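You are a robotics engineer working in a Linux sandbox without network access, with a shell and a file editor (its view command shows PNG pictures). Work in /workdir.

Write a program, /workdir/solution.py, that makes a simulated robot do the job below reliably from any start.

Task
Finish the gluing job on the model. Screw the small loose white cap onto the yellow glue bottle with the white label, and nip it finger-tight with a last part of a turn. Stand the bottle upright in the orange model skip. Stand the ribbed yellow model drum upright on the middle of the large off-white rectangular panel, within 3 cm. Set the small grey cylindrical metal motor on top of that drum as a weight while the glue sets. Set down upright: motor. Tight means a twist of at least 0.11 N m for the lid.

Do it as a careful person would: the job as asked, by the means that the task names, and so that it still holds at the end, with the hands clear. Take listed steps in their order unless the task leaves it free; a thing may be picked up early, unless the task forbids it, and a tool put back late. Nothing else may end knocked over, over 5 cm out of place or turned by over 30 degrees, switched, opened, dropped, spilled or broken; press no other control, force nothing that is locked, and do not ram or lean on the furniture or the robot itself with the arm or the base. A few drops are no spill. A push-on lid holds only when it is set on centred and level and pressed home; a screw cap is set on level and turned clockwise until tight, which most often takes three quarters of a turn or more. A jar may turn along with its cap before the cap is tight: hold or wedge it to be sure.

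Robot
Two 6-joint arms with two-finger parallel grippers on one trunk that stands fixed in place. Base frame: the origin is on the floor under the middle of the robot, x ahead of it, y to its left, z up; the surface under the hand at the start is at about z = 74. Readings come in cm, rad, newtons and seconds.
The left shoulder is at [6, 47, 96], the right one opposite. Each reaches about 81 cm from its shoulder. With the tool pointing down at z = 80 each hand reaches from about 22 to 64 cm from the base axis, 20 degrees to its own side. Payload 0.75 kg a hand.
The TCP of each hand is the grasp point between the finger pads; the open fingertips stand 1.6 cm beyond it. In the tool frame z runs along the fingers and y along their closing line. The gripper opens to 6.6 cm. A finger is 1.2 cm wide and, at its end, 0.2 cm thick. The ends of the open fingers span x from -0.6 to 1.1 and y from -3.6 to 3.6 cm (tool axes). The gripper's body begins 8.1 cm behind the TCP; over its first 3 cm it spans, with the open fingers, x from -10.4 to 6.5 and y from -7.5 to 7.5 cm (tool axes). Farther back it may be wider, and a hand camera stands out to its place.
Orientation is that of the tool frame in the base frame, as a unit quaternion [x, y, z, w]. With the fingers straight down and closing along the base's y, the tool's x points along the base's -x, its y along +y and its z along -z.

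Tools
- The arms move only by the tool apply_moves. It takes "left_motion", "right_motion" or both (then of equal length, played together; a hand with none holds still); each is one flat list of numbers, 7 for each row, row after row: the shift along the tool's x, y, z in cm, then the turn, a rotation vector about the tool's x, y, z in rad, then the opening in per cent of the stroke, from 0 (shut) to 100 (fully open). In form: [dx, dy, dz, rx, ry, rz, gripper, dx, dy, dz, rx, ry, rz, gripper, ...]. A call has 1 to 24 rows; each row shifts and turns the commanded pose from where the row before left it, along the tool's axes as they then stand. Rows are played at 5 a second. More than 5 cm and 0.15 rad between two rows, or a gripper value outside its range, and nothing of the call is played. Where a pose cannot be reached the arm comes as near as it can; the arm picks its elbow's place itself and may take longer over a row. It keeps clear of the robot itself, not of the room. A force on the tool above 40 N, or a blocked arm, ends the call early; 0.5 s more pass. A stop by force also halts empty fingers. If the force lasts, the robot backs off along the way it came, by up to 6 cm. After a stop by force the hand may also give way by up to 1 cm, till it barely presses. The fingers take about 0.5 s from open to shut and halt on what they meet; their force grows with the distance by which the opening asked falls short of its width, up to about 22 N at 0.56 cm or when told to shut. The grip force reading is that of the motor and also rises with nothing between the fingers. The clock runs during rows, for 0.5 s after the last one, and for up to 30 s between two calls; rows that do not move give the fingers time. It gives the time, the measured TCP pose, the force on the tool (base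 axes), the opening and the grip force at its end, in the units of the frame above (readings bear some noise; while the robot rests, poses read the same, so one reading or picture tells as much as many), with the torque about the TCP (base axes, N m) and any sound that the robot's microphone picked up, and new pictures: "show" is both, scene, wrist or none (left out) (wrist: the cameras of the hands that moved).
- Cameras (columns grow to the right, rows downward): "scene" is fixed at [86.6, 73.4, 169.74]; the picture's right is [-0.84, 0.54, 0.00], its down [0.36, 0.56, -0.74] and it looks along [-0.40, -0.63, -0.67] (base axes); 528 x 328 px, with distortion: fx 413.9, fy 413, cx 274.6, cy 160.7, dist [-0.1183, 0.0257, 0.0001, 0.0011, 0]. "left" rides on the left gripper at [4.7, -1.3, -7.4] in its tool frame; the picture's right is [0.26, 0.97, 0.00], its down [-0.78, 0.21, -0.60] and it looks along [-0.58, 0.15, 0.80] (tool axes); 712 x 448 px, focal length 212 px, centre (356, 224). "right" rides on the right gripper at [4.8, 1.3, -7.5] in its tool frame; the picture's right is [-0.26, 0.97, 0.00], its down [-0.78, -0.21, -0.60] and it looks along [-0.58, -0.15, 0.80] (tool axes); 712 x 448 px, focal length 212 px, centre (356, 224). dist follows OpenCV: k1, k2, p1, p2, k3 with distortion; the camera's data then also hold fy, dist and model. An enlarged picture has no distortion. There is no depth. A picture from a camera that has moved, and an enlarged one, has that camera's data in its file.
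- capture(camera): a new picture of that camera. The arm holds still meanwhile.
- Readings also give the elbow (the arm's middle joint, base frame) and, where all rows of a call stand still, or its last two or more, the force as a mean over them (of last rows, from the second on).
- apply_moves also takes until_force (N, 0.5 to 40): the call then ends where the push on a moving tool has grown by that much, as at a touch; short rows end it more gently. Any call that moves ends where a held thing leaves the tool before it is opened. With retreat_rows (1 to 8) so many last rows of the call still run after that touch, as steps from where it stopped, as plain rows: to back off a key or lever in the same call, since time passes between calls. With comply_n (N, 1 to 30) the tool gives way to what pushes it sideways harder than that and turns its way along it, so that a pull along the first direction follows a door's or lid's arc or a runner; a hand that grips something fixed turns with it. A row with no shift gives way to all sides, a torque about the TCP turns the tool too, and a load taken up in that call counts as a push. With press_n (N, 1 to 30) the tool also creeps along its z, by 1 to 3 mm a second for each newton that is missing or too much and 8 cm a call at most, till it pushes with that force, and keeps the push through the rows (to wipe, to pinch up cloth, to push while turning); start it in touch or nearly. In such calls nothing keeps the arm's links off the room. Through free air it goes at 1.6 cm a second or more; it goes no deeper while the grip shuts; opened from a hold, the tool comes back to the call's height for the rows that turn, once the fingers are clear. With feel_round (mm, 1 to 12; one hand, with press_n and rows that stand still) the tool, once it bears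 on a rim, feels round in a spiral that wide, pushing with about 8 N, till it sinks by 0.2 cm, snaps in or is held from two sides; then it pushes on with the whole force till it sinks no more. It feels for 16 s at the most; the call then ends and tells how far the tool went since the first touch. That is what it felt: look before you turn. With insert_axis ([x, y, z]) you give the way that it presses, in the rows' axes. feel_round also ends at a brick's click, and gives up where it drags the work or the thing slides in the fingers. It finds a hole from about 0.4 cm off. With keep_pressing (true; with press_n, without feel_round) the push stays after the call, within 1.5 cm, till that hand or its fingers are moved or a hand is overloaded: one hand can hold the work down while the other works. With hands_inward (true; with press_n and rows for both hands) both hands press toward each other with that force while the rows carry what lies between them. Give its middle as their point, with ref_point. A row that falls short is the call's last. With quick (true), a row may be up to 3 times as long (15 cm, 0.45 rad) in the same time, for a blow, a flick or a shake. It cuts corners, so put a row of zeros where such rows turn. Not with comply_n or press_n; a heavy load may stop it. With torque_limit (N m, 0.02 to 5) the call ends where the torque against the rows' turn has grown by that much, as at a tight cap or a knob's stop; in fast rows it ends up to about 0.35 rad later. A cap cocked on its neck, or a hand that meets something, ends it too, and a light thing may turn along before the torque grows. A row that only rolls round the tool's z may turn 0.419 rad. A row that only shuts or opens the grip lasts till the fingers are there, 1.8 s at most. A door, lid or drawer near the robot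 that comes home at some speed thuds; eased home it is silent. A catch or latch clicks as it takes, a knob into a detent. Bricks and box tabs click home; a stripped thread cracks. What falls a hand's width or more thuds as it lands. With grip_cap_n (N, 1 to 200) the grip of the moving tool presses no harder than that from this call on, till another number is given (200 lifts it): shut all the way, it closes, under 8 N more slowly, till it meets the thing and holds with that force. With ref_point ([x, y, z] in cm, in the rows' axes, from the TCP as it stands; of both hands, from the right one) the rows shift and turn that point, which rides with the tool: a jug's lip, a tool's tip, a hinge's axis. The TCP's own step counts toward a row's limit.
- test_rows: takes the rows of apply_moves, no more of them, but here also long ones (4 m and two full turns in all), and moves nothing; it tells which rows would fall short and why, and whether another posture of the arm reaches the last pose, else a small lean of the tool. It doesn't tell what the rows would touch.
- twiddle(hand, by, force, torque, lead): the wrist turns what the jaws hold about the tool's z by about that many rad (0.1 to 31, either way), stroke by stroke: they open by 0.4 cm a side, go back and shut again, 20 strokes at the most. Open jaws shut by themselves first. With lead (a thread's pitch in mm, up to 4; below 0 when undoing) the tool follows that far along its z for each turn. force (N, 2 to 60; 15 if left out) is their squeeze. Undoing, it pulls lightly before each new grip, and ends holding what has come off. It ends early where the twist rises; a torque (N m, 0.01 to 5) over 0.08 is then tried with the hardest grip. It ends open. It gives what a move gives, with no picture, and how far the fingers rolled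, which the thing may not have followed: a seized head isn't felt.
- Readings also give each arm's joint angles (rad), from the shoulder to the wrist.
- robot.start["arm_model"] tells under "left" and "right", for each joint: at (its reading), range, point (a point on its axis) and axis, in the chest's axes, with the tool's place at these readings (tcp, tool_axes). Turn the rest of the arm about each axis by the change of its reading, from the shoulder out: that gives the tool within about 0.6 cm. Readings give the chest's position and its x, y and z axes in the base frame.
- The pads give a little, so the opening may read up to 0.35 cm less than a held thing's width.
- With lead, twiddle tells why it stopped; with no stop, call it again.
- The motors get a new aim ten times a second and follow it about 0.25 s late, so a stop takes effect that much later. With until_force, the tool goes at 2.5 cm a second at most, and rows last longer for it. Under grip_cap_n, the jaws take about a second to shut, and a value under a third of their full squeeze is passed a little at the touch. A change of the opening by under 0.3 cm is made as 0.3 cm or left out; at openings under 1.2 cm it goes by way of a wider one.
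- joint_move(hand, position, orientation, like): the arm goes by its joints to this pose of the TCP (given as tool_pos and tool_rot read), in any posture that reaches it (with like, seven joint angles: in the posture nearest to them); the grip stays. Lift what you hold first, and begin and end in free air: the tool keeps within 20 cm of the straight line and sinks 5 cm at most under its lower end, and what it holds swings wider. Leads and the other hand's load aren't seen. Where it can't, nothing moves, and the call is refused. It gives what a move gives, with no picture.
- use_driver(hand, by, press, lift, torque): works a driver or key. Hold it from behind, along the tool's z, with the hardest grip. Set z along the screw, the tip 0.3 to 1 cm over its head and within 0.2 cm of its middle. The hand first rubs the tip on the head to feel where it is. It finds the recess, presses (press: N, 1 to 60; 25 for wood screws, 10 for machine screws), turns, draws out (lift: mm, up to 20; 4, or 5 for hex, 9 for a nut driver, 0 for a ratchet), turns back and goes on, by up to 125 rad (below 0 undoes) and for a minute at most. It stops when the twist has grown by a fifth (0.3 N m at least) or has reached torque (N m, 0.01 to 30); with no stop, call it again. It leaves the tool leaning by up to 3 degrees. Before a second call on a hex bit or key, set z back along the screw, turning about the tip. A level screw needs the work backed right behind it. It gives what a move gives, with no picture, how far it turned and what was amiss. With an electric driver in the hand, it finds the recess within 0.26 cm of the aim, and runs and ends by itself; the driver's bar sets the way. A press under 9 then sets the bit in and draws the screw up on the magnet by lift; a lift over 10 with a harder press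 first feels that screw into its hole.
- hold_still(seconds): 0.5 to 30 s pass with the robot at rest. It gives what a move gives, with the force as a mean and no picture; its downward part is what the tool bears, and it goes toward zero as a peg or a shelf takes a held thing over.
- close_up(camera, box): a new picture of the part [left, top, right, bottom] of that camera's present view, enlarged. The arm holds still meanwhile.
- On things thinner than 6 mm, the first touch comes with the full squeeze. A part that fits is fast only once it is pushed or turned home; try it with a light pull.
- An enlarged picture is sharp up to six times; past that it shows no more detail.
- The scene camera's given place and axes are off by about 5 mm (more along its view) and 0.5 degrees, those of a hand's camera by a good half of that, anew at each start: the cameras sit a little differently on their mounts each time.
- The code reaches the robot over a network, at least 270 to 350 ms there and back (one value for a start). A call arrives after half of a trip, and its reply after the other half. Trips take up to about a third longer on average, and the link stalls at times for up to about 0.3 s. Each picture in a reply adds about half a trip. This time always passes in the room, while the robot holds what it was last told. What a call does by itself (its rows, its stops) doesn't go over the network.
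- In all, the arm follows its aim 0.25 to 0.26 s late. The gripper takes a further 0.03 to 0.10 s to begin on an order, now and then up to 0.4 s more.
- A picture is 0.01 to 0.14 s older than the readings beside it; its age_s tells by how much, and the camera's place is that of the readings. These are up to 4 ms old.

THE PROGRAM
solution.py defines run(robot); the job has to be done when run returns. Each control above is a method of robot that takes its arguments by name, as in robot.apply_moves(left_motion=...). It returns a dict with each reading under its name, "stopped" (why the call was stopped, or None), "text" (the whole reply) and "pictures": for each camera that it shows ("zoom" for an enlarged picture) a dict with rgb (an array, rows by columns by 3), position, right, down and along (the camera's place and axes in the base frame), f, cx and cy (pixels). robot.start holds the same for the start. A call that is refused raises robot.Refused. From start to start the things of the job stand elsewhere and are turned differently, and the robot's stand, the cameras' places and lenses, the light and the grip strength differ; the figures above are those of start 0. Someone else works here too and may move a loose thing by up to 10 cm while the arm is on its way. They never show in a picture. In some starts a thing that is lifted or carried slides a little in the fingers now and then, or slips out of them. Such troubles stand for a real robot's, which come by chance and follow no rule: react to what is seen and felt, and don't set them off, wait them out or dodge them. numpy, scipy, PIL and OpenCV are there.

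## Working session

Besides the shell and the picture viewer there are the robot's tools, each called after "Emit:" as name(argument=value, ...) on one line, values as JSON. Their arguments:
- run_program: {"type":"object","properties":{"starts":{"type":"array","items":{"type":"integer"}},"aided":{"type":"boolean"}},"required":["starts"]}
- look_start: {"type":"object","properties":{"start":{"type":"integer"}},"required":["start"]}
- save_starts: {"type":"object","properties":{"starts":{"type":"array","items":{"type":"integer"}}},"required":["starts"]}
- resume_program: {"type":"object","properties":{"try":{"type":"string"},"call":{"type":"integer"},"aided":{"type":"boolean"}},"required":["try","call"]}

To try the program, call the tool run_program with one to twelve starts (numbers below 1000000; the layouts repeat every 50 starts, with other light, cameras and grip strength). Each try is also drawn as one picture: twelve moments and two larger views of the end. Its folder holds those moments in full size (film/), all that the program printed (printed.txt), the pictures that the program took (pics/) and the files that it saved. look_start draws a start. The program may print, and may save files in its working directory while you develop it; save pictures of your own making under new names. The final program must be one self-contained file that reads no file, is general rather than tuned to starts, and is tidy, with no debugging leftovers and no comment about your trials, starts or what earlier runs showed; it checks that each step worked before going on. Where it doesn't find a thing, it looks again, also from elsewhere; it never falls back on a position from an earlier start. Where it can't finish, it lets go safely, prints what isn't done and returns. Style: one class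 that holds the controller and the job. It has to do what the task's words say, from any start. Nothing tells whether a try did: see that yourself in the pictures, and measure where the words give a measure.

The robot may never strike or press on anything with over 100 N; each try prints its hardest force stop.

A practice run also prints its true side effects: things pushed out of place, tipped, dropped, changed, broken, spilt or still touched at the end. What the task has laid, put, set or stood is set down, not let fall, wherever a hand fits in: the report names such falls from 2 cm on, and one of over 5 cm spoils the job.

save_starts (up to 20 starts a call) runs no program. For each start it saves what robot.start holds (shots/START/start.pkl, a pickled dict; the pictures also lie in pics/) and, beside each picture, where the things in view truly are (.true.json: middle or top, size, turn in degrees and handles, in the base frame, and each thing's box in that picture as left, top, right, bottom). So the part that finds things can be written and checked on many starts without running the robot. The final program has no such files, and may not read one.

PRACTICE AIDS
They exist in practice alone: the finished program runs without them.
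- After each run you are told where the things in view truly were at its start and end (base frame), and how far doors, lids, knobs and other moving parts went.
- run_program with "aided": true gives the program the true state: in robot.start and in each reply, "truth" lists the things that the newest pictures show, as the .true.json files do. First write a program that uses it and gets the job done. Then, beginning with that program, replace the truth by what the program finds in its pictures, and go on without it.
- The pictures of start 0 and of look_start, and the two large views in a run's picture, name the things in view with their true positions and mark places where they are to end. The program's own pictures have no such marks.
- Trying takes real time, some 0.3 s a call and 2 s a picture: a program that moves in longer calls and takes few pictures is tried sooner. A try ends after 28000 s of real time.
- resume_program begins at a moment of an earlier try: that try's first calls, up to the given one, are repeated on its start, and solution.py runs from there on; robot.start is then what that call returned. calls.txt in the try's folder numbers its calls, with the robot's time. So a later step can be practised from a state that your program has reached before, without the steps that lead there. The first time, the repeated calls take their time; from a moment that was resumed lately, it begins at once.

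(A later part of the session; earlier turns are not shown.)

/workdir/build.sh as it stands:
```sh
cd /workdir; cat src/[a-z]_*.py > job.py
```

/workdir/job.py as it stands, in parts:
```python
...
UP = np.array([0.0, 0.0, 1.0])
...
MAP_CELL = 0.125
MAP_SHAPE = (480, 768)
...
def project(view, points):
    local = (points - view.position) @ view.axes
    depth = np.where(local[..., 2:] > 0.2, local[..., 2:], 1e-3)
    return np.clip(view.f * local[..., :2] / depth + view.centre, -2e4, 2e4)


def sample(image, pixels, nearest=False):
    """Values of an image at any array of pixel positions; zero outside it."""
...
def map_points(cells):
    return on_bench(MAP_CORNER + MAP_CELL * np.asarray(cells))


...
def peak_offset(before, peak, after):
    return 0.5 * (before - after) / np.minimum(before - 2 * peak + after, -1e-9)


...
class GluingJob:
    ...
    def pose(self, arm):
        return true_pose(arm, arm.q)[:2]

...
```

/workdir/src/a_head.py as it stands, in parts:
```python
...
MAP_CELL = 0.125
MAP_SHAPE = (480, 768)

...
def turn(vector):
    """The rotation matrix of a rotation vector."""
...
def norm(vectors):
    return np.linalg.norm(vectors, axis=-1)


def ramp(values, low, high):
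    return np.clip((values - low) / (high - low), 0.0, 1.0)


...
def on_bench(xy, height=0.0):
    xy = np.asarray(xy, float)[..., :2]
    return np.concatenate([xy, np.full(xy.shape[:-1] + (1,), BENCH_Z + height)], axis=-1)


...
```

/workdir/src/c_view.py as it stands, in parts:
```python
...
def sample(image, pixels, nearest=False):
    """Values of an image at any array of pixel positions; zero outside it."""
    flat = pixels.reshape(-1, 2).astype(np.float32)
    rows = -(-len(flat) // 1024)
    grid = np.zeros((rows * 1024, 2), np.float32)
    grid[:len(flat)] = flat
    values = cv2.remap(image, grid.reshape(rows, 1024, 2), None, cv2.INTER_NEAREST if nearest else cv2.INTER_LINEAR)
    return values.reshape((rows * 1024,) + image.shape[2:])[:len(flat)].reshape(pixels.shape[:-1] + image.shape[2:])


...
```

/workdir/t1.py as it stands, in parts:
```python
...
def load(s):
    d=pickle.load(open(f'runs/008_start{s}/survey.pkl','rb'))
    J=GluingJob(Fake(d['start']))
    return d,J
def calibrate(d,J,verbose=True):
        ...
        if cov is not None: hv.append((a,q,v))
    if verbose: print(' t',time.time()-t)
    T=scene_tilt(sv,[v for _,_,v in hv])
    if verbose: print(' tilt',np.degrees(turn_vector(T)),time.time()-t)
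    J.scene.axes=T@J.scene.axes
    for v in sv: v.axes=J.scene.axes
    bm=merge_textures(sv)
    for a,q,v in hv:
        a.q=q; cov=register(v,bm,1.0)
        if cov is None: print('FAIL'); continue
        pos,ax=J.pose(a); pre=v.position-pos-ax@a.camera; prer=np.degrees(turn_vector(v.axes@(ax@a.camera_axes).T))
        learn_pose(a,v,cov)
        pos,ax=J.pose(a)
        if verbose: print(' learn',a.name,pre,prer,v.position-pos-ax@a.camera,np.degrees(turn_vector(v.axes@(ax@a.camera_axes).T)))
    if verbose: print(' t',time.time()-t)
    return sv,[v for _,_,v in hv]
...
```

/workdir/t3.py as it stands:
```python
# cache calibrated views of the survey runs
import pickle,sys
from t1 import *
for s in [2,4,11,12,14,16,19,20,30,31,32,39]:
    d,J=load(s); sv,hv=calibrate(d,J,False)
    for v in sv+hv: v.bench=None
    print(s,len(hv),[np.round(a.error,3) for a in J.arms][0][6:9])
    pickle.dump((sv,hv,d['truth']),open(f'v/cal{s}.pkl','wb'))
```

View /workdir/v/tex.png

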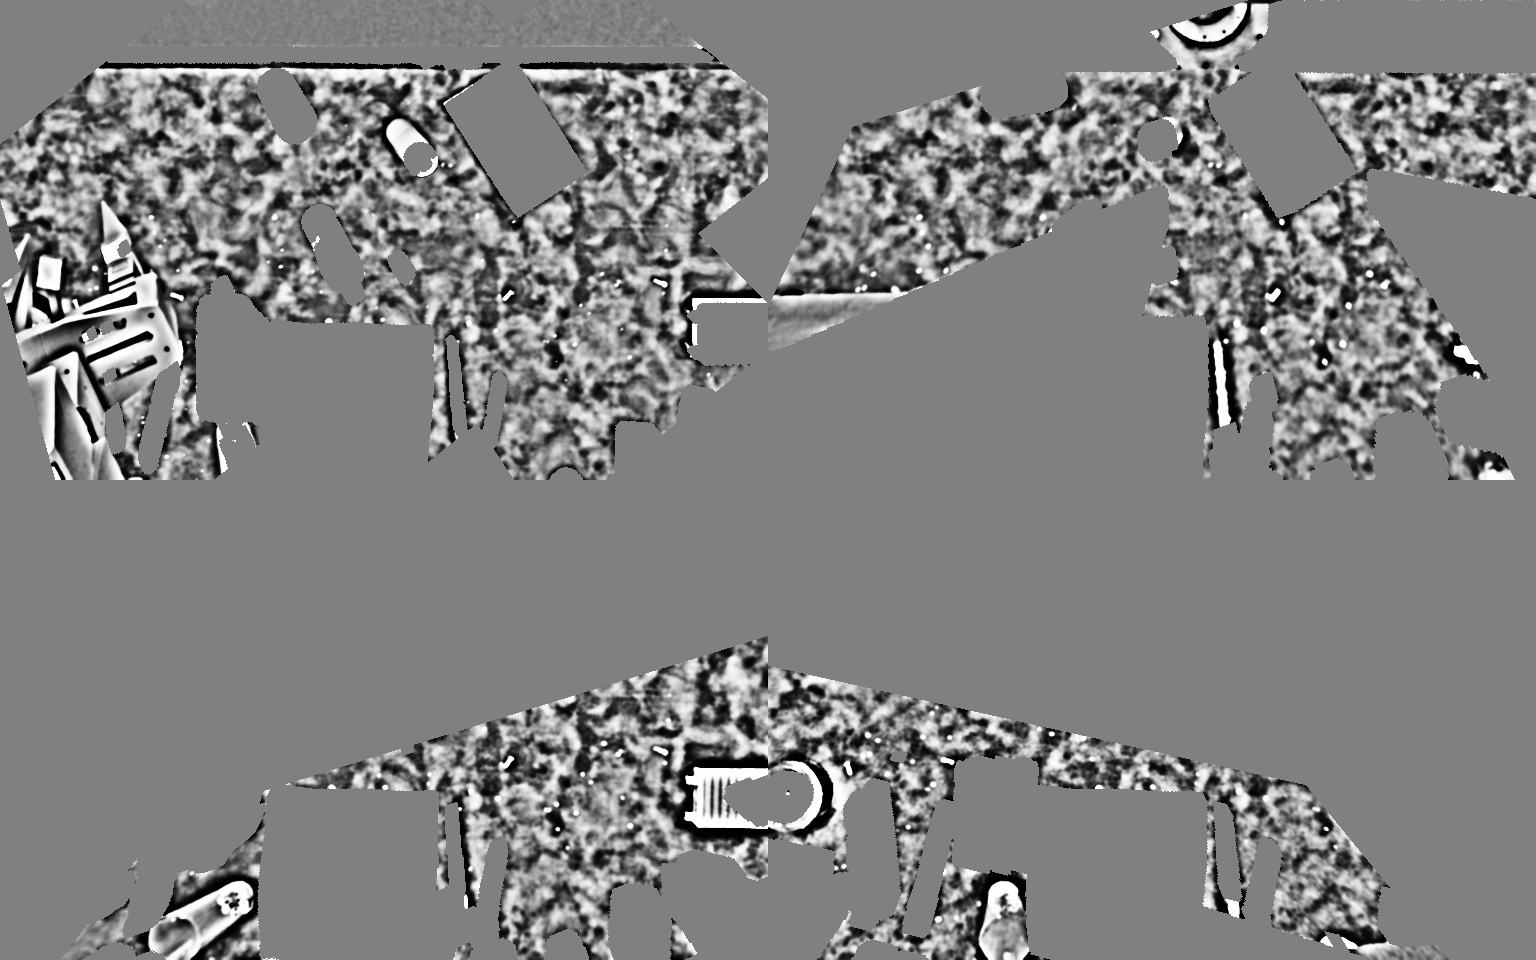

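```bash
cd /workdir && sed -i 's/cov=register(v,bm,1.0)/cov=register(v,bm,4.0)/' t1.py && cat > src/d_thing.py <<'E'


# ---------------------------------------------------------------------------------------------
# Finding and measuring the things

def lathe(*profile):
    """The corners of a round, convex part, from pairs of height and radius."""
    angles = np.linspace(0, 2 * math.pi, 48, endpoint=False)
    return np.array([[radius * math.cos(a), radius * math.sin(a), z] for z, radius in profile for a in angles])


def block(*levels):
    """The corners of a square-cut, convex part, from triples of height, half length and half width."""
    return np.array([[x * a, y * b, z] for z, x, y in levels for a in (-1, 1) for b in (-1, 1)])


def make_thing(name, colours, *parts):
    """A thing's frame has its origin in the middle of its foot."""
    corners = np.vstack(parts)
    return SimpleNamespace(name=name, colours=colours, parts=list(parts), round=len(parts[0]) >= 96,
                           height=corners[:, 2].max(), half=corners[:, :2].max(0), position=None, axes=np.eye(3))


def make_things():
    things = [make_thing("bottle", ("yellow", "white"),
                         lathe((0, 1.8), (0.25, 2.0), (6.6, 2.0), (7.2, 1.8), (7.7, 1.35), (7.95, 1.05)),
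                         lathe((7.9, 0.82), (9.8, 0.82))),
              make_thing("cap", ("white",), lathe((0, 1.1), (1.45, 1.1), (1.6, 0.98))),
              make_thing("drum", ("yellow",), lathe((0, 2.05), (6.1, 2.05))),
              make_thing("motor", ("green", "white"), lathe((0, 1.83), (4.8, 1.83)), lathe((4.8, 1.1), (5.6, 0.45))),
              make_thing("panel", ("white",), block((0, 8.0, 5.0), (0.8, 8.0, 5.0))),
              make_thing("skip", ("orange",), block((0, 3.9, 3.2), (4.4, 5.3, 4.0)))]
    return {thing.name: thing for thing in things}


def colour_classes(view):
    """How much each pixel looks yellow, orange, white or grey-green, judged against the bench's grey."""
    if view.colours is None:
        rgb = cv2.GaussianBlur(view.rgb, (0, 0), 0.8).astype(np.float32)
        few = rgb[::4, ::4][view.clear[::4, ::4] > 0]
        grey = few[(np.ptp(few, axis=1) < 0.3 * few.max(1) + 4) & (few.max(1) < 130) & (few.max(1) > 20)]
        bench = np.median(grey, axis=0) if len(grey) > 200 else np.array([64, 60, 54.0])
        value = rgb.max(2)
        tint = bench / bench.mean() / BENCH_TINT
        red, green, blue = np.moveaxis(rgb / (1 + (tint - 1) * ramp(value, 255, 235)[..., None]), 2, 0)
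        colour = (np.maximum(red, green) - blue) / (value + 10)
        hue = (green - blue) / np.maximum(red - blue, 1)
        view.colours = {
            "yellow": ramp(colour, 0.3, 0.45) * ramp(hue, 0.58, 0.68)
            + ramp(colour, 0.08, 0.16) * ramp(np.minimum(red, green), 225, 240),
            "orange": ramp(colour, 0.45, 0.6) * ramp(hue, 0.7, 0.6) * ramp(hue, 0.05, 0.15),
            "white": ramp(np.abs(colour), 0.33, 0.22) * ramp(value / (bench.max() + 75), 0.8, 1.1),
            "green": ramp((green - red) / (value + 10), -0.01, 0.03) * ramp(colour, 0.4, 0.3) * ramp(colour, 0.0, 0.04)}
        view.colours = {name: np.minimum(image, 1).astype(np.float32) for name, image in view.colours.items()}
    return view.colours


def likeness(view, thing):
    return np.maximum.reduce([colour_classes(view)[name] for name in thing.colours])


def outline(view, thing, position, axes, count=90):
    """Points, in the thing's frame, that lie on its outline in a view, and the outward normals there."""
    hulls = []
    for part in thing.parts:
        pixels = project(view, position + part @ axes.T)
        order = cv2.convexHull(pixels.astype(np.float32), returnPoints=False).ravel()
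        order = np.r_[order, order[0]]
        hulls.append((part[order], pixels[order], np.diff(pixels[order], axis=0)))
    spacing = sum(norm(sides).sum() for _, _, sides in hulls) / count + 1e-6
    points, normals = [], []
    for corners, pixels, sides in hulls:
        way = np.r_[0, np.cumsum(norm(sides) + 1e-9)]
        stops = np.interp(np.arange(spacing / 2, way[-1], spacing), way, np.arange(len(way)))
        side, part = stops.astype(int), (stops % 1)[:, None]
        places = pixels[side] + sides[side] * part
        shown = np.ones(len(side), bool)
        for _, other, other_sides in hulls:
            if other is not pixels:
                offsets = places[:, None] - other[:-1]
                shown &= (offsets[..., 0] * other_sides[:, 1] > offsets[..., 1] * other_sides[:, 0]).any(1)
        points.append((corners[side] + (corners[side + 1] - corners[side]) * part)[shown])
        normals.append((sides[side, ::-1] * [1, -1] / (norm(sides[side])[:, None] + 1e-9))[shown])
    return np.vstack(points), np.vstack(normals)


def find_edges(view, thing, position, axes, reach):
    """For points of the outline: where the edge lies along the normal (cm), how sure that is (0 to 1),
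    and how the outline would follow a shift and a turn of the thing."""
    points, normals = outline(view, thing, position, axes)
    levers = points @ axes.T
    local = (position + levers - view.position) @ view.axes
    pixels = project(view, position + levers)
    shown = (local[:, 2] > 2) & (sample(view.clear, pixels, nearest=True) > 0)
    levers, local, pixels, normals = levers[shown], local[shown], pixels[shown], normals[shown]
    scale = view.f / local[:, 2]
    step = np.maximum(reach * scale / 8, 0.5)[:, None]
    offsets = np.arange(-24, 25) * step
    line = pixels[:, None] + normals[:, None] * offsets[..., None]
    colour, like = sample(view.rgb, line).astype(np.float32), sample(likeness(view, thing), line)
    change = norm(ndimage.gaussian_filter1d(colour, 1.2, axis=1, order=1)) * 5
    inside, outside = (ndimage.uniform_filter1d(like, 5, axis=1, origin=origin) for origin in (2, -2))
    inside, outside = np.roll(inside, 1, axis=1), np.roll(outside, -1, axis=1)
    edge = np.sqrt(change / 60) * (change / (change + 12)) * inside * (1 - 0.8 * outside)
    edge *= ndimage.minimum_filter1d(sample(view.clear, line, nearest=True), 7, axis=1)
    peaks = (change[:, 1:-1] >= change[:, :-2]) & (change[:, 1:-1] > change[:, 2:])
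    merit = edge[:, 1:-1] * peaks * np.exp(-0.5 * (np.arange(-23, 24) / 9) ** 2)
    row, best = np.arange(len(line)), merit.argmax(1) + 1
    found = offsets[row, best] + step[:, 0] * np.clip(peak_offset(*(change[row, best + i] for i in (-1, 0, 1))), -1, 1)
    pull = np.c_[normals, -(normals * local[:, :2]).sum(1) / local[:, 2]] @ view.axes.T
    return SimpleNamespace(miss=found / scale, sure=ramp(merit.max(1, initial=0), 0.03, 0.4), pixel=1 / scale,
                           slope=np.c_[pull, np.cross(levers, pull)], heights=levers @ axes[:, 2])


def fit_outline(views, thing, position, axes, doubt, reach):
    """The pose at which a thing's outline lies on the edges in the views. doubt is the covariance of
    the given pose. Also gives, for each view, the part of the outline that was found."""
    change = np.zeros(6)
    for reach in [reach] + [fine for fine in (0.6, 0.35, 0.2) if fine <= reach] + [0.12, 0.12]:
        edges = [find_edges(view, thing, position + change[:3], turn(change[3:]) @ axes, reach) for view in views]
        miss, sure, pixel, slope = (np.concatenate([getattr(found, key) for found in edges])
                                    for key in ("miss", "sure", "pixel", "slope"))
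        miss, noise = miss + slope @ change, np.hypot(0.7 * pixel, 0.04)
        for slack in (reach, reach / 2, reach / 4, reach / 4):
            weights = sure / noise ** 2 / (1 + (miss - slope @ change) ** 2 / (slack ** 2 + noise ** 2)) ** 2 / 8
            change = doubt @ np.linalg.solve((slope.T * weights) @ slope @ doubt + np.eye(6), slope.T @ (weights * miss))
    support = [np.mean(found.sure * (np.abs(found.miss) < 0.1 + found.pixel)) if len(found.miss) > 35 else None
               for found in edges]
    return position + change[:3], turn(change[3:]) @ axes, support
E
sh build.sh; echo 'BENCH_TINT = np.array([1.08, 1.01, 0.91])' >> /dev/null; sed -i 's/^MAP_SHAPE = (480, 768)/MAP_SHAPE = (480, 768)\nBENCH_TINT = np.array([1.08, 1.01, 0.91])/' src/a_head.py; sh build.sh; python3 t3.py
cat > t5.py <<'E'
import pickle,sys,time
from t1 import *
NAMES={'bottle':'glue bottle','cap':'lid','drum':'yellow model drum','motor':'drive motor','panel':'spare floor panel','skip':'model skip'}
def draw(v,th,pos,ax,size=200):
    pts,n=outline(v,th,pos,ax,140); px=project(v,pos+pts@ax.T)
    lo,hi=px.min(0),px.max(0); c=(lo+hi)/2; h=(hi-lo).max()*0.62+2; k=size/2/h
    M=np.array([[k,0,size/2-k*c[0]],[0,k,size/2-k*c[1]]])
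    im=cv2.warpAffine(v.rgb,M,(size,size),flags=cv2.INTER_LINEAR)
    for p in px@M[:,:2].T+M[:,2]: cv2.circle(im,(int(round(p[0])),int(round(p[1]))),0,(255,0,255),-1)
    return im
if __name__=='__main__':
  res={}
  for s in [2,4,11,12,14,16,19,20,30,31,32,39]:
    sv,hv,tr=pickle.load(open(f'v/cal{s}.pkl','rb'))
    T=make_things(); line=[]; off=np.zeros(3)
    for n in ['cap','drum','bottle','motor','panel','skip']:
        th=T[n]; t=tr[NAMES[n]]; p0=on_bench(t['centre']); ax=turn([0,0,np.radians(t['yaw'])])
        if not th.round and t['size'][0]<t['size'][1]: ax=ax@turn([0,0,np.pi/2])
        doubt=np.diag([1,1,0,0,0,0 if th.round else 0.1])**2
        pos,ax,sup=fit_outline(sv+hv,th,p0+off,ax,doubt,1.2)
        if n=='cap': off=pos-p0
        line.append('%s %s %s'%(n,(pos-p0)[:2],np.array([x for x in sup if x is not None])))
        res[s,n]=(pos,ax)
    print(s,'\n  '.join(line))
  pickle.dump(res,open('v/poses.pkl','wb'))
E
python3 t5.py
```

```text
2 5 [ 0.4  -0.03  0.06]
4 6 [-0.24 -0.15 -0.05]
11 6 [ 0.16 -0.13 -0.08]
12 6 [ 0.44 -0.2  -0.08]
14 6 [-0.04  0.51 -0.1 ]
16 6 [-0.33  0.31  0.15]
19 6 [0.02 0.06 0.02]
20 5 [ 0.43  0.09 -0.07]
30 6 [-0.61  0.18 -0.05]
31 6 [-0.48 -0.11 -0.08]
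32 6 [-0.25  0.2   0.04]
39 6 [-0.26  0.21  0.07]Traceback (most recent call last):
  File "/workdir/t5.py", line 20, in <module>
    pos,ax,sup=fit_outline(sv+hv,th,p0+off,ax,doubt,1.2)
               ~~~~~~~~~~~^^^^^^^^^^^^^^^^^^^^^^^^^^^^^^
  File "/workdir/job.py", line 476, in fit_outline
    edges = [find_edges(view, thing, position + change[:3], turn(change[3:]) @ axes, reach) for view in views]
             ~~~~~~~~~~^^^^^^^^^^^^^^^^^^^^^^^^^^^^^^^^^^^^^^^^^^^^^^^^^^^^^^^^^^^^^^^^^^^^
  File "/workdir/job.py", line 456, in find_edges
    colour, like = sample(view.rgb, line).astype(np.float32), sample(likeness(view, thing), line)
                   ~~~~~~^^^^^^^^^^^^^^^^
  File "/workdir/job.py", line 213, in sample
    values = cv2.remap(image, grid.reshape(rows, 1024, 2), None, cv2.INTER_NEAREST if nearest else cv2.INTER_LINEAR)
cv2.error: OpenCV(4.12.0) /io/opencv/modules/imgproc/src/imgwarp.cpp:1703: error: (-215:Assertion failed) !_map1.empty() in function 'remap'
```

```bash
cd /workdir && sed -i 's|rows = -(-len(flat) // 1024)|rows = len(flat) // 1024 + 1|' src/c_view.py && sh build.sh && time python3 t5.py
```

```text
2 cap [-0.   -0.29] [0.62 0.53 0.46 0.77 1.   1.  ]
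  drum [ 0.06 -0.31] [0.81 0.97 0.74 0.76]
  bottle [ 0.05 -0.36] [0.99 0.93 0.95 0.89 0.97 0.94 1.  ]
  motor [-0.05 -0.43] [0.41 0.91]
  panel [-0.09 -0.28] [0.57 0.63 0.56 1.  ]
  skip [ 0.06 -0.33] [0.53 0.51 0.58 0.79 0.83 0.92]
4 cap [ 0.07 -0.16] [0.74 0.79 0.78 1.   1.   0.93 1.  ]
  drum [ 0.23 -0.21] [0.97 0.93 1.   0.96]
  bottle [ 0.16 -0.11] [0.96 1.   0.98 1.   0.94 0.99 1.  ]
  motor [ 0.13 -0.26] [0.93 0.75 0.78 0.98 1.  ]
  panel [ 0.06 -0.2 ] [1.   0.63 0.61 1.   1.   0.81]
  skip [0.21 0.01] [0.36 0.29 0.36 0.54 0.73 0.73 0.92]
11 cap [0.06 0.11] [0.98 1.   1.   0.93 0.86 0.99]
  drum [0.09 0.09] [1.   0.89 1.   0.76 0.72 0.99 1.  ]
  bottle [0.05 0.11] [1.   0.97 0.98 1.   0.99 0.99 0.98]
  motor [0.04 0.12] [0.92 0.69 0.93 0.96]
  panel [0.12 0.09] [0.61 0.67 0.85 1.   1.   0.93]
  skip [0.03 0.03] [0.76 0.75 0.44 0.8  0.73 0.88]
12 cap [0.59 0.11] [0.65 0.58 0.61 0.72 0.92 0.77 0.94]
  drum [ 0.7  -0.13] [0.98 0.96 1.   0.97 0.79 0.62]
  bottle [0.65 0.13] [0.93 0.95 0.96 0.97 0.97 0.89 0.95 0.88]
  motor [ 0.72 -0.03] [0.72 0.64 0.65 0.51 0.8  0.91 0.78 0.87 0.91]
  panel [0.58 0.04] [0.66 0.47 0.45 0.47 1.   1.   0.97 0.74]
  skip [0.83 0.28] [0.68 0.76 0.41 0.67 0.62 0.81]
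14 cap [-0.32  0.66] [0.66 0.71 0.62 0.9  0.76 0.72 1.   0.95]
  drum [-0.46  0.97] [0.83 0.97 1.   0.91]
  bottle [-0.42  0.77] [1.   1.   0.92 0.93 0.97 1.  ]
  motor [-0.28  0.74] [0.75 0.74 0.78 0.96 0.98]
  panel [-0.16  0.72] [0.95 0.5  0.55 0.47 1.   1.   0.98 0.99]
  skip [-0.23  0.39] [0.51 0.36 0.38 0.56 0.48]
16 cap [-0.15  0.19] [0.05 0.   0.06 0.07 1.   0.97 0.65]
  drum [-0.28  0.  ] [0.78 0.67 0.89 0.69 0.97 0.86]
  bottle [-0.22  0.2 ] [1.   1.   0.99 0.97 0.89 0.95]
  motor [-0.25  0.2 ] [0.82 0.89 0.83 0.89 0.74 0.76 0.98 0.89]
  panel [-0.22  0.34] [1.   0.97 1.   1.   1.  ]
  skip [-0.13  0.11] [0.23 0.23 0.29 0.63 0.83 0.69 0.69]
19 cap [ 0.37 -0.02] [0.68 0.94 0.99 1.  ]
  drum [ 0.54 -0.23] [0.02 0.07 0.69 0.57]
  bottle [ 0.41 -0.08] [0.95 0.97 0.93 0.89 0.94 0.98]
  motor [ 0.29 -0.05] [0.37 0.34 1.   0.98]
  panel [0.21 0.02] [0.48 0.53 0.99 1.   1.  ]
  skip [ 0.47 -0.04] [0.42 0.25 0.71 0.85 0.63 0.71]
20 cap [0.48 0.07] [0.55 0.7  0.77 0.73 0.96 1.  ]
  drum [0.51 0.11] [0.94 0.99 0.99 0.79 0.75 0.83 0.91]
  bottle [0.61 0.09] [0.83 0.66 0.88 0.96 1.  ]
  motor [0.53 0.05] [0.49 0.66 0.76 0.86 1.  ]
  panel [0.57 0.01] [0.66 0.65 0.67 0.67 1.   1.   0.86]
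  skip [0.53 0.21] [0.64 0.46 0.41 0.55 0.55 0.51 0.79]
30 cap [-0.22 -0.16] [0.53 0.61 0.05 1.   0.76 1.  ]
  drum [-0.32 -0.32] [0.89 0.95 0.94 0.7  0.64 0.77 0.72]
  bottle [-0.2  -0.23] [0.95 0.9  0.77 0.95 0.91 0.98 0.95]
  motor [-0.36 -0.16] [0.64 0.39 0.86 0.66 1.  ]
  panel [-0.26 -0.05] [0.54 0.52 0.41 1.   1.   1.   1.  ]
  skip [-0.19 -0.28] [0.5  0.55 0.41 0.72 0.71 0.64]
31 cap [0.01 0.17] [0.94 1.   0.95 0.79 0.79 0.8  0.97 1.  ]
  drum [0.02 0.07] [0.84 0.89 0.89 0.86 0.96 0.69 0.85 0.84]
  bottle [-0.02  0.1 ] [0.99 0.98 1.   0.93 0.86 0.97]
  motor [-0.01  0.04] [0.68 0.87 0.8  0.87 0.8  1.  ]
  panel [-0.15  0.25] [0.74 0.49 0.99 1.   0.92]
  skip [0.19 0.06] [0.32 0.26 0.39 0.43 0.55 0.66 0.92 0.83]
32 cap [-0.38 -0.22] [1.   1.   0.91 0.89 1.  ]
  drum [-0.59 -0.31] [0.83 0.77 0.63 0.86]
  bottle [-0.43 -0.27] [1.   0.97 0.95 0.99 0.98 1.   1.  ]
  motor [-0.44 -0.18] [0.98 1.   0.99 1.   0.9  0.56 0.98]
  panel [-0.46 -0.15] [0.97 1.   1.   1.   0.88]
  skip [-0.47 -0.35] [0.33 0.58 0.58 0.5  0.79 0.67 0.86]
39 cap [-0.88 -0.09] [0.51 0.56 0.59 0.8  1.  ]
  drum [-0.86 -0.24] [0.74 0.91 0.94 0.73 0.95 0.83 0.63]
  bottle [-0.93 -0.15] [0.87 0.77 0.84 0.88 0.87 0.98 0.96 0.95]
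  motor [-1.09 -0.19] [0.58 0.24 0.51 0.68 1.  ]
  panel [-0.97  0.17] [0.66 0.79 0.66 1.   1.   0.95 1.  ]
  skip [-0.96 -0.31] [0.74 0.49 0.45 0.56 0.62 0.6  0.8 ]
real	0m17.976s
user	0m17.629s
sys	0m0.387s
```

```bash
cd /workdir && cat > t6.py <<'E'
import pickle,sys,time
from t5 import *
res=pickle.load(open('v/poses.pkl','rb'))
names=sys.argv[1].split(','); starts=[int(x) for x in sys.argv[2].split(',')]
rows=[]
for n in names:
  for s in starts:
    sv,hv,tr=pickle.load(open(f'v/cal{s}.pkl','rb'))
    T=make_things(); th=T[n]; pos,ax=res[s,n]; row=[]
    for v in sv+hv:
        e=find_edges(v,th,pos,ax,0.12)
        if len(e.miss)>60: row.append(draw(v,th,pos,ax,260))
    row=(row[:2]+row[2:][-4:]+[np.zeros((260,260,3),np.uint8)]*6)[:6]
    rows.append(np.hstack(row))
cv2.imwrite('v/fit.png',np.vstack(rows)[...,::-1])
E
python3 t6.py cap,motor,skip,drum,bottle 12
```

```text
(no output)
```

View /workdir/v/fit.png

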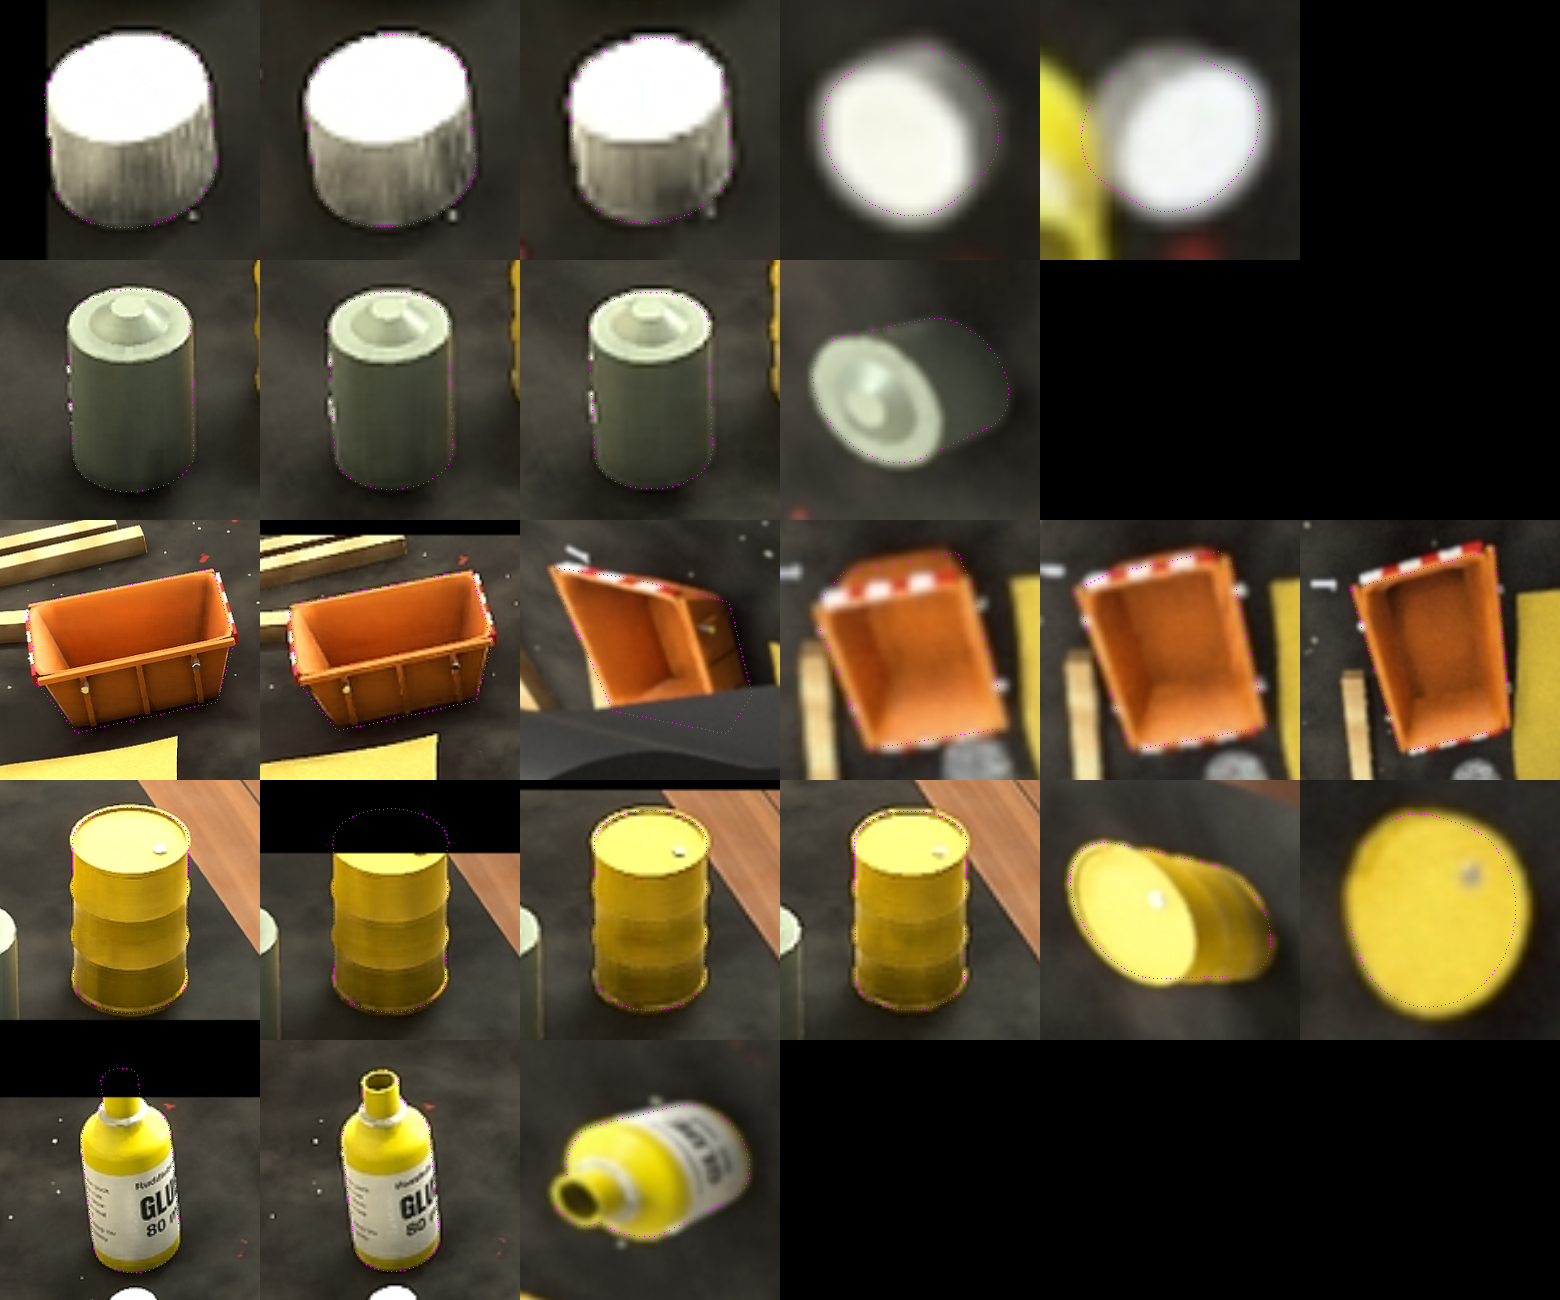

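```bash
cd /workdir && sed -i 's|ramp(value / (bench.max() + 75), 0.8, 1.1)|ramp(value - bench.max(), 5, 80)|' src/d_thing.py && sh build.sh && cat > t7.py <<'E'
# fit profile parameters on all scene views
import pickle,sys,time
from t5 import *
res=pickle.load(open('v/poses.pkl','rb'))
data={s:pickle.load(open(f'v/cal{s}.pkl','rb')) for s in [2,4,11,12,14,16,19,20,30,31,32,39]}
M={'bottle':(lambda p:[lathe((0,p[0]),(0.25,p[1]),(6.5,p[1]),(7.0,p[2]),(7.5,p[3]),(7.95,p[4])),lathe((7.9,p[5]),(p[6],p[5]))],[1.8,2.0,1.88,1.55,1.05,.82,9.8]),
 'cap':(lambda p:[lathe((0,p[0]),(p[1]-0.12,p[0]),(p[1],p[2]))],[1.1,1.6,1.0]),
 'drum':(lambda p:[lathe((0,p[0]),(p[1],p[2]))],[2.08,6.2,2.08]),
 'motor':(lambda p:[lathe((0,p[0]),(p[1],p[0])),lathe((p[1],1.1),(5.6,0.45))],[1.83,4.9]),
 'panel':(lambda p:[block((0,p[0],p[1]),(p[2],p[0],p[1]))],[8,5,.8]),
 'skip':(lambda p:[block((0,p[0],p[1]),(p[4],p[2],p[3]))],[3.7,3.0,5.3,4.0,4.4])}
for n,(f,p) in M.items():
    p=np.array(p,float); th=make_things()[n]
    for it in range(3):
        A=[];b=[];W=[]
        for s,(sv,hv,tr) in data.items():
            th.parts=f(p); pos,ax=res[s,n]
            pos,ax,_=fit_outline(sv+hv,th,pos,ax,np.diag([.3,.3,0,0,0,0 if th.round else .05])**2,0.2); res[s,n]=pos,ax
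            for v in sv:
                th.parts=f(p)
                e=find_edges(v,th,pos,ax,0.2 if it==0 else 0.12)
                pts,nr=outline(v,th,pos,ax); px=project(v,pos+pts@ax.T)
                sh=sample(v.clear,px,nearest=True)>0
                if sh.sum()!=len(e.miss) or sh.sum()<60: continue
                px,nr=px[sh],nr[sh]; cols=[]
                def sd(parts):
                    d=[]
                    for part in parts:
                        h=cv2.convexHull(project(v,pos+part@ax.T).astype(np.float32))
                        d.append([cv2.pointPolygonTest(h,(float(a),float(c)),True) for a,c in px])
                    return np.max(d,0)*e.pixel
                d0=sd(f(p))
                for k in range(len(p)):
                    q=p.copy(); q[k]+=0.03; cols.append((sd(f(q))-d0)/0.03)
                A.append(np.array(cols).T); b.append(e.miss); W.append(e.sure)
        A,b,W=np.vstack(A),np.concatenate(b),np.concatenate(W); x=np.zeros(len(p))
        for _ in range(5):
            w=W/(1+((b-A@x)/0.08)**2); x=np.linalg.solve((A.T*w)@A+np.eye(len(p)),A.T@(w*b))
        p+=x
    print(n,p,'rms',np.median(np.abs(b-A@x)))
pickle.dump(res,open('v/poses.pkl','wb'))
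E
time python3 t7.py
```

```text
bottle [1.77 2.04 1.95 1.53 1.25 0.81 9.81] rms 0.02013720294159992
cap [1.1  1.61 1.03] rms 0.014062019940103861
drum [2.1  6.33 2.1 ] rms 0.036228370905200036
motor [1.84 4.95] rms 0.02516428364494756
panel [7.95 4.95 0.84] rms 0.021657325949890165
skip [3.99 2.84 5.3  3.89 4.48] rms 0.0796765685227222
real	0m30.640s
user	0m29.101s
sys	0m1.747s
```

```bash
cd /workdir && python3 - <<'E'
import re
s=open('src/d_thing.py').read()
a=s.index('    things = [make_thing("bottle"'); b=s.index('    return {thing.name')
s=s[:a]+'''    things = [make_thing("bottle", ("yellow", "white"),
                         lathe((0, 1.77), (0.25, 2.02), (6.5, 2.02), (7.0, 1.93), (7.5, 1.53), (7.95, 1.2)),
                         lathe((7.9, 0.8), (9.8, 0.8))),
              make_thing("cap", ("white",), lathe((0, 1.1), (1.48, 1.1), (1.6, 1.03))),
              make_thing("drum", ("yellow",), lathe((0, 2.1), (6.3, 2.1))),
              make_thing("motor", ("green", "white"), lathe((0, 1.84), (4.95, 1.84)), lathe((4.95, 1.1), (5.6, 0.45))),
              make_thing("panel", ("white",), block((0, 7.95, 4.95), (0.8, 7.95, 4.95))),
              make_thing("skip", ("orange",), block((0, 4.0, 2.85), (4.5, 5.3, 3.9)))]
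'''+s[b:]
s+='''

def likely_poses(views, thing, allowed, base):
    """Upright poses at which the views show a patch of the thing's colour and size, the best first."""
    cell = 2 * MAP_CELL
    places = map_points(np.dstack(np.mgrid[:MAP_SHAPE[0]:2, :MAP_SHAPE[1]:2]))
    offsets = np.dstack(np.mgrid[-1:1.001:cell / (norm(thing.half) + 1), -1:1.001:cell / (norm(thing.half) + 1)])
    span = int((norm(thing.half) + 1) / cell)
    offsets = np.dstack(np.mgrid[-span:span + 1, -span:span + 1]) * cell
    yaws = [0.0] if thing.round else np.arange(12) * math.pi / 12
    scores = np.zeros((len(yaws),) + places.shape[:2])
    for height in {thing.parts[0][:, 2].min(), thing.parts[0][:, 2].max()}:
        pixels = [project(view, places + (base + height) * UP) for view in views]
        layer = sum(sample(likeness(view, thing) * view.clear, at) for view, at in zip(views, pixels))
        layer /= 0.3 + sum(sample(view.clear, at) for view, at in zip(views, pixels))
        half = thing.parts[0][thing.parts[0][:, 2] == height, :2].max(0)
        for score, yaw in zip(scores, yaws):
            gap = norm(offsets) - half[0] if thing.round else (np.abs(offsets @ turn([0, 0, yaw])[:2, :2]) - half).max(-1)
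            inside, ring = gap < 0, (gap > 0.2) & (gap < 1)
            score += cv2.filter2D(layer, -1, inside / inside.sum() - ring / ring.sum())
    best = scores.max(0)
    peaks = np.argwhere((best == ndimage.maximum_filter(best, 7)) & (best > 0.08) & allowed(places))
    peaks = sorted(map(tuple, peaks), key=lambda peak: -best[peak])
    return [(places[peak] + base * UP, turn([0, 0, yaws[scores[:, peak[0], peak[1]].argmax()]])) for peak in peaks]
'''
s=s.replace('''    offsets = np.dstack(np.mgrid[-1:1.001:cell / (norm(thing.half) + 1), -1:1.001:cell / (norm(thing.half) + 1)])\n''','')
open('src/d_thing.py','w').write(s)
E
sh build.sh; cat > t8.py <<'E'
import pickle,sys,time
from t5 import *
res=pickle.load(open('v/poses.pkl','rb'))
mode=sys.argv[1]
for s in [2,4,11,12,14,16,19,20,30,31,32,39]:
    sv,hv,tr=pickle.load(open(f'v/cal{s}.pkl','rb'))
    views={'all':sv+hv,'hand':hv,'scene':sv}[mode]
    T=make_things(); line=[]; t0=time.time()
    for n,th in T.items():
        c=likely_poses(views,th,lambda p:(p[...,0]<70),0.0)[:5]
        out=[]
        for pos,ax in c:
            pos,ax,sup=fit_outline(views,th,pos,ax,np.diag([1,1,0,0,0,0 if th.round else .2])**2,0.6)
            sup=[x for x in sup if x is not None]
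            out.append('%s%.2f'%('*' if norm(pos-res[s,n][0])<0.4 else '',np.mean(sup) if sup else 0))
        line.append(n+' '+' '.join(out))
    print(s,' | '.join(line),'%.0fs'%(time.time()-t0))
E
python3 t8.py all
```

```text
2 bottle 0.69 0.00 0.24 0.29 *0.99 | cap *0.83 0.33 0.60 0.46 0.46 | drum *0.99 0.34 0.18 0.22 0.14 | motor *0.71 0.57 0.29 0.35 0.36 | panel *0.69 0.19 0.47 0.37 0.51 | skip *0.79 0.17 0.18 0.15 0.19 5s
4 bottle 0.73 0.26 *0.99 0.15 0.11 | cap *0.97 0.43 0.36 0.31 0.36 | drum *0.98 0.44 0.26 0.19 0.13 | motor *0.89 0.46 0.17 0.19 0.25 | panel *0.87 0.32 0.42 0.31 0.32 | skip *0.75 0.00 0.17 0.01 0.05 6s
11 bottle 0.66 0.19 *1.00 0.11 *1.00 | cap *0.98 0.42 0.47 0.42 0.41 | drum *0.99 0.50 0.22 0.21 0.16 | motor *0.92 0.25 0.20 0.25 0.12 | panel *0.99 0.18 0.43 0.36 0.04 | skip *0.75 0.39 0.32 0.03 0.11 6s
12 bottle 0.74 *0.96 0.18 0.00 0.37 | cap *0.84 0.36 0.33 0.36 0.25 | drum *0.99 0.37 0.25 0.22 0.13 | motor *0.78 0.21 0.14 0.23 0.12 | panel *0.85 0.19 0.28 0.48 0.21 | skip *0.78 0.02 0.01 0.19 0.10 6s
14 bottle *0.98 0.10 0.71 0.20 0.19 | cap *0.88 0.42 0.44 0.30 0.25 | drum *0.98 0.43 0.20 0.18 0.11 | motor *0.85 0.40 0.28 0.29 0.12 | panel *0.90 0.28 0.43 0.27 0.38 | skip *0.55 0.05 0.04 0.02 0.06 4s
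16 bottle *0.99 0.69 0.33 0.23 0.26 | cap 0.46 0.46 0.47 0.38 *0.40 | drum *0.90 0.31 0.19 0.21 0.18 | motor *0.90 0.36 0.32 0.22 0.22 | panel *0.92 0.45 0.28 0.47 0.33 | skip *0.65 0.34 0.02 0.12 0.05 4s
19 bottle *0.98 0.16 0.23 0.23 0.32 | cap *0.96 0.41 0.33 0.36 0.36 | drum 0.34 *0.52 0.26 0.17 0.20 | motor *0.80 0.22 0.24 0.18 0.19 | panel *0.79 0.44 0.48 0.16 0.27 | skip *0.75 0.14 0.17 0.12 0.11 4s
20 bottle 0.61 0.42 *0.96 0.25 0.31 | cap *0.95 0.36 0.40 0.36 0.41 | drum *0.99 0.33 0.15 0.32 0.11 | motor *0.77 0.40 0.39 0.36 0.41 | panel *0.90 0.46 0.43 0.50 0.38 | skip *0.76 0.23 0.15 0.01 0.01 4s
30 bottle 0.63 *0.97 0.20 0.17 0.24 | cap *0.78 0.38 0.33 0.35 0.30 | drum *0.97 0.34 0.11 0.22 0.09 | motor *0.79 0.29 0.27 0.24 0.17 | panel *0.74 0.44 0.35 0.42 0.03 | skip *0.76 0.19 0.06 0.01 0.02 4s
31 bottle 0.66 *1.00 0.35 0.15 0.30 | cap *0.95 0.29 0.43 0.42 0.36 | drum *0.97 0.37 0.16 0.18 0.19 | motor *0.86 0.36 0.14 0.32 0.35 | panel *0.97 0.42 0.35 0.31 0.16 | skip *0.66 0.33 0.27 0.00 0.15 4s
32 bottle 0.68 0.44 *0.99 0.22 0.34 | cap *0.97 0.37 0.43 0.29 0.37 | drum *0.98 0.54 0.27 0.21 0.19 | motor *0.94 0.39 0.31 0.21 0.30 | panel *0.99 0.54 0.39 0.44 0.54 | skip *0.72 0.34 0.04 0.02 0.02 5s
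39 bottle 0.65 0.37 0.00 *0.97 0.14 | cap *0.82 0.35 0.59 0.38 0.28 | drum *0.96 0.32 0.20 0.16 0.14 | motor *0.68 0.37 0.31 0.16 0.06 | panel *0.82 0.26 0.39 0.24 0.37 | skip *0.70 0.19 0.19 0.02 0.22 6s
```

```bash
cd /workdir && cat colstat.py | head -30; python3 - <<'E'
import pickle,numpy as np
d=pickle.load(open('/workdir/shots/0/start.pkl','rb'))
for k,v in d['arm_model']['left'].items(): print(k,v)
import glob
for s in range(0,40,5):
    d=pickle.load(open(f'/workdir/shots/{s}/start.pkl','rb')); print(s,d['chest position'],d['arm_model']['left']['point'][1],d['left_tool_pos'],d['right_tool_pos'])
E
```

```text
import pickle,json,numpy as np,cv2
from ortho import proj
np.set_printoptions(precision=2,suppress=True,linewidth=200)
def truth(s):
    T={}
    for c in ['scene','left','right']:
        for t in json.load(open(f'shots/{s}/pics/000_{c}.true.json'))['things']: T.setdefault(t['name'],t)
    return T
if __name__=='__main__':
  tiles=[]
  for s in range(40):
    d=pickle.load(open(f'shots/{s}/start.pkl','rb')); c=d['pictures']['scene']; T=truth(s)
    g=np.array([[x,y,74] for x in range(32,52) for y in range(-30,30)],float); u=proj(c,g).round().astype(int); ok=(u>=0).all(1)&(u<[528,328]).all(1)
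    b=np.median(c['rgb'][u[ok,1],u[ok,0]],0)
    row=[]
    for n in ['drive motor','lid','glue bottle','yellow model drum']:
        u=proj(c,np.array(T[n]['centre'])); row.append(cv2.getRectSubPix(c['rgb'][:,:,::-1].copy(),(32,48),tuple(map(float,u))))
    tiles.append(cv2.resize(np.hstack(row),None,fx=2.4,fy=2.4,interpolation=cv2.INTER_CUBIC))
    print(s,b,b/b.mean(),end=' | ' if s%3<2 else '\n')
  cv2.imwrite('v/m.png',np.vstack([np.hstack(tiles[i:i+5]) for i in range(0,40,5)]))
at [0.88785, 0.20089, 0.0, 1.38806, 0.00052, 1.56556, 0.88575]
range [[-3.05433, 3.05433], [-1.81514, 1.22173], [0.0, 0.0], [0.03491, 3.10669], [-3.05433, 3.05433], [-1.8326, 2.19911], [-3.05433, 3.05433]]
point [[6.0, 47.0, -4.8], [6.0, 47.0, 0.0], [6.0, 47.0, 0.0], [13.46, 37.83, 28.21], [26.08, 22.32, 27.85], [32.39, 14.56, 27.67], [32.3, 14.66, 17.19]]
axis [[0.0, 0.0, -1.0], [0.7757, 0.6311, 0.0], [0.0, 0.0, 0.0], [0.7757, 0.6311, 0.0], [-0.631, 0.7756, 0.0181], [0.7757, 0.6311, -0.0004], [0.0085, -0.0097, 0.9999]]
slides [False, False, False, False, False, False, False]
tcp [32.23, 14.76, 7.69]
tool_axes [[-1.0, 0.0013, 0.0077], [0.0014, 1.0, 0.0097], [-0.0077, 0.0097, -0.9999]]
0 [0.0, -0.0, 95.99] [6.0, 47.0, 0.0] [32.23, 14.74, 103.69] [38.09, -17.23, 98.92]
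5 [0.02, -0.0, 95.99] [6.0, 47.0, 0.0] [34.96, 5.56, 98.8] [37.72, -25.81, 106.78]
10 [0.0, -0.0, 95.99] [6.0, 47.0, 0.0] [34.82, 6.52, 103.34] [39.84, -28.06, 106.16]
15 [-0.01, -0.01, 96.0] [6.0, 47.0, 0.0] [38.37, 16.49, 98.84] [33.35, -11.86, 102.15]
20 [-0.0, -0.01, 96.01] [6.0, 47.0, 0.0] [28.79, 3.08, 106.7] [33.97, -24.37, 110.06]
25 [-0.01, 0.01, 95.99] [6.0, 47.0, 0.0] [34.42, 8.36, 98.78] [31.54, -16.06, 104.09]
30 [0.01, -0.01, 95.98] [6.0, 47.0, 0.0] [32.52, 14.03, 106.05] [31.71, -15.77, 108.86]
35 [-0.02, 0.01, 96.0] [6.0, 47.0, 0.0] [33.51, 11.53, 105.0] [34.37, -23.87, 104.74]
```

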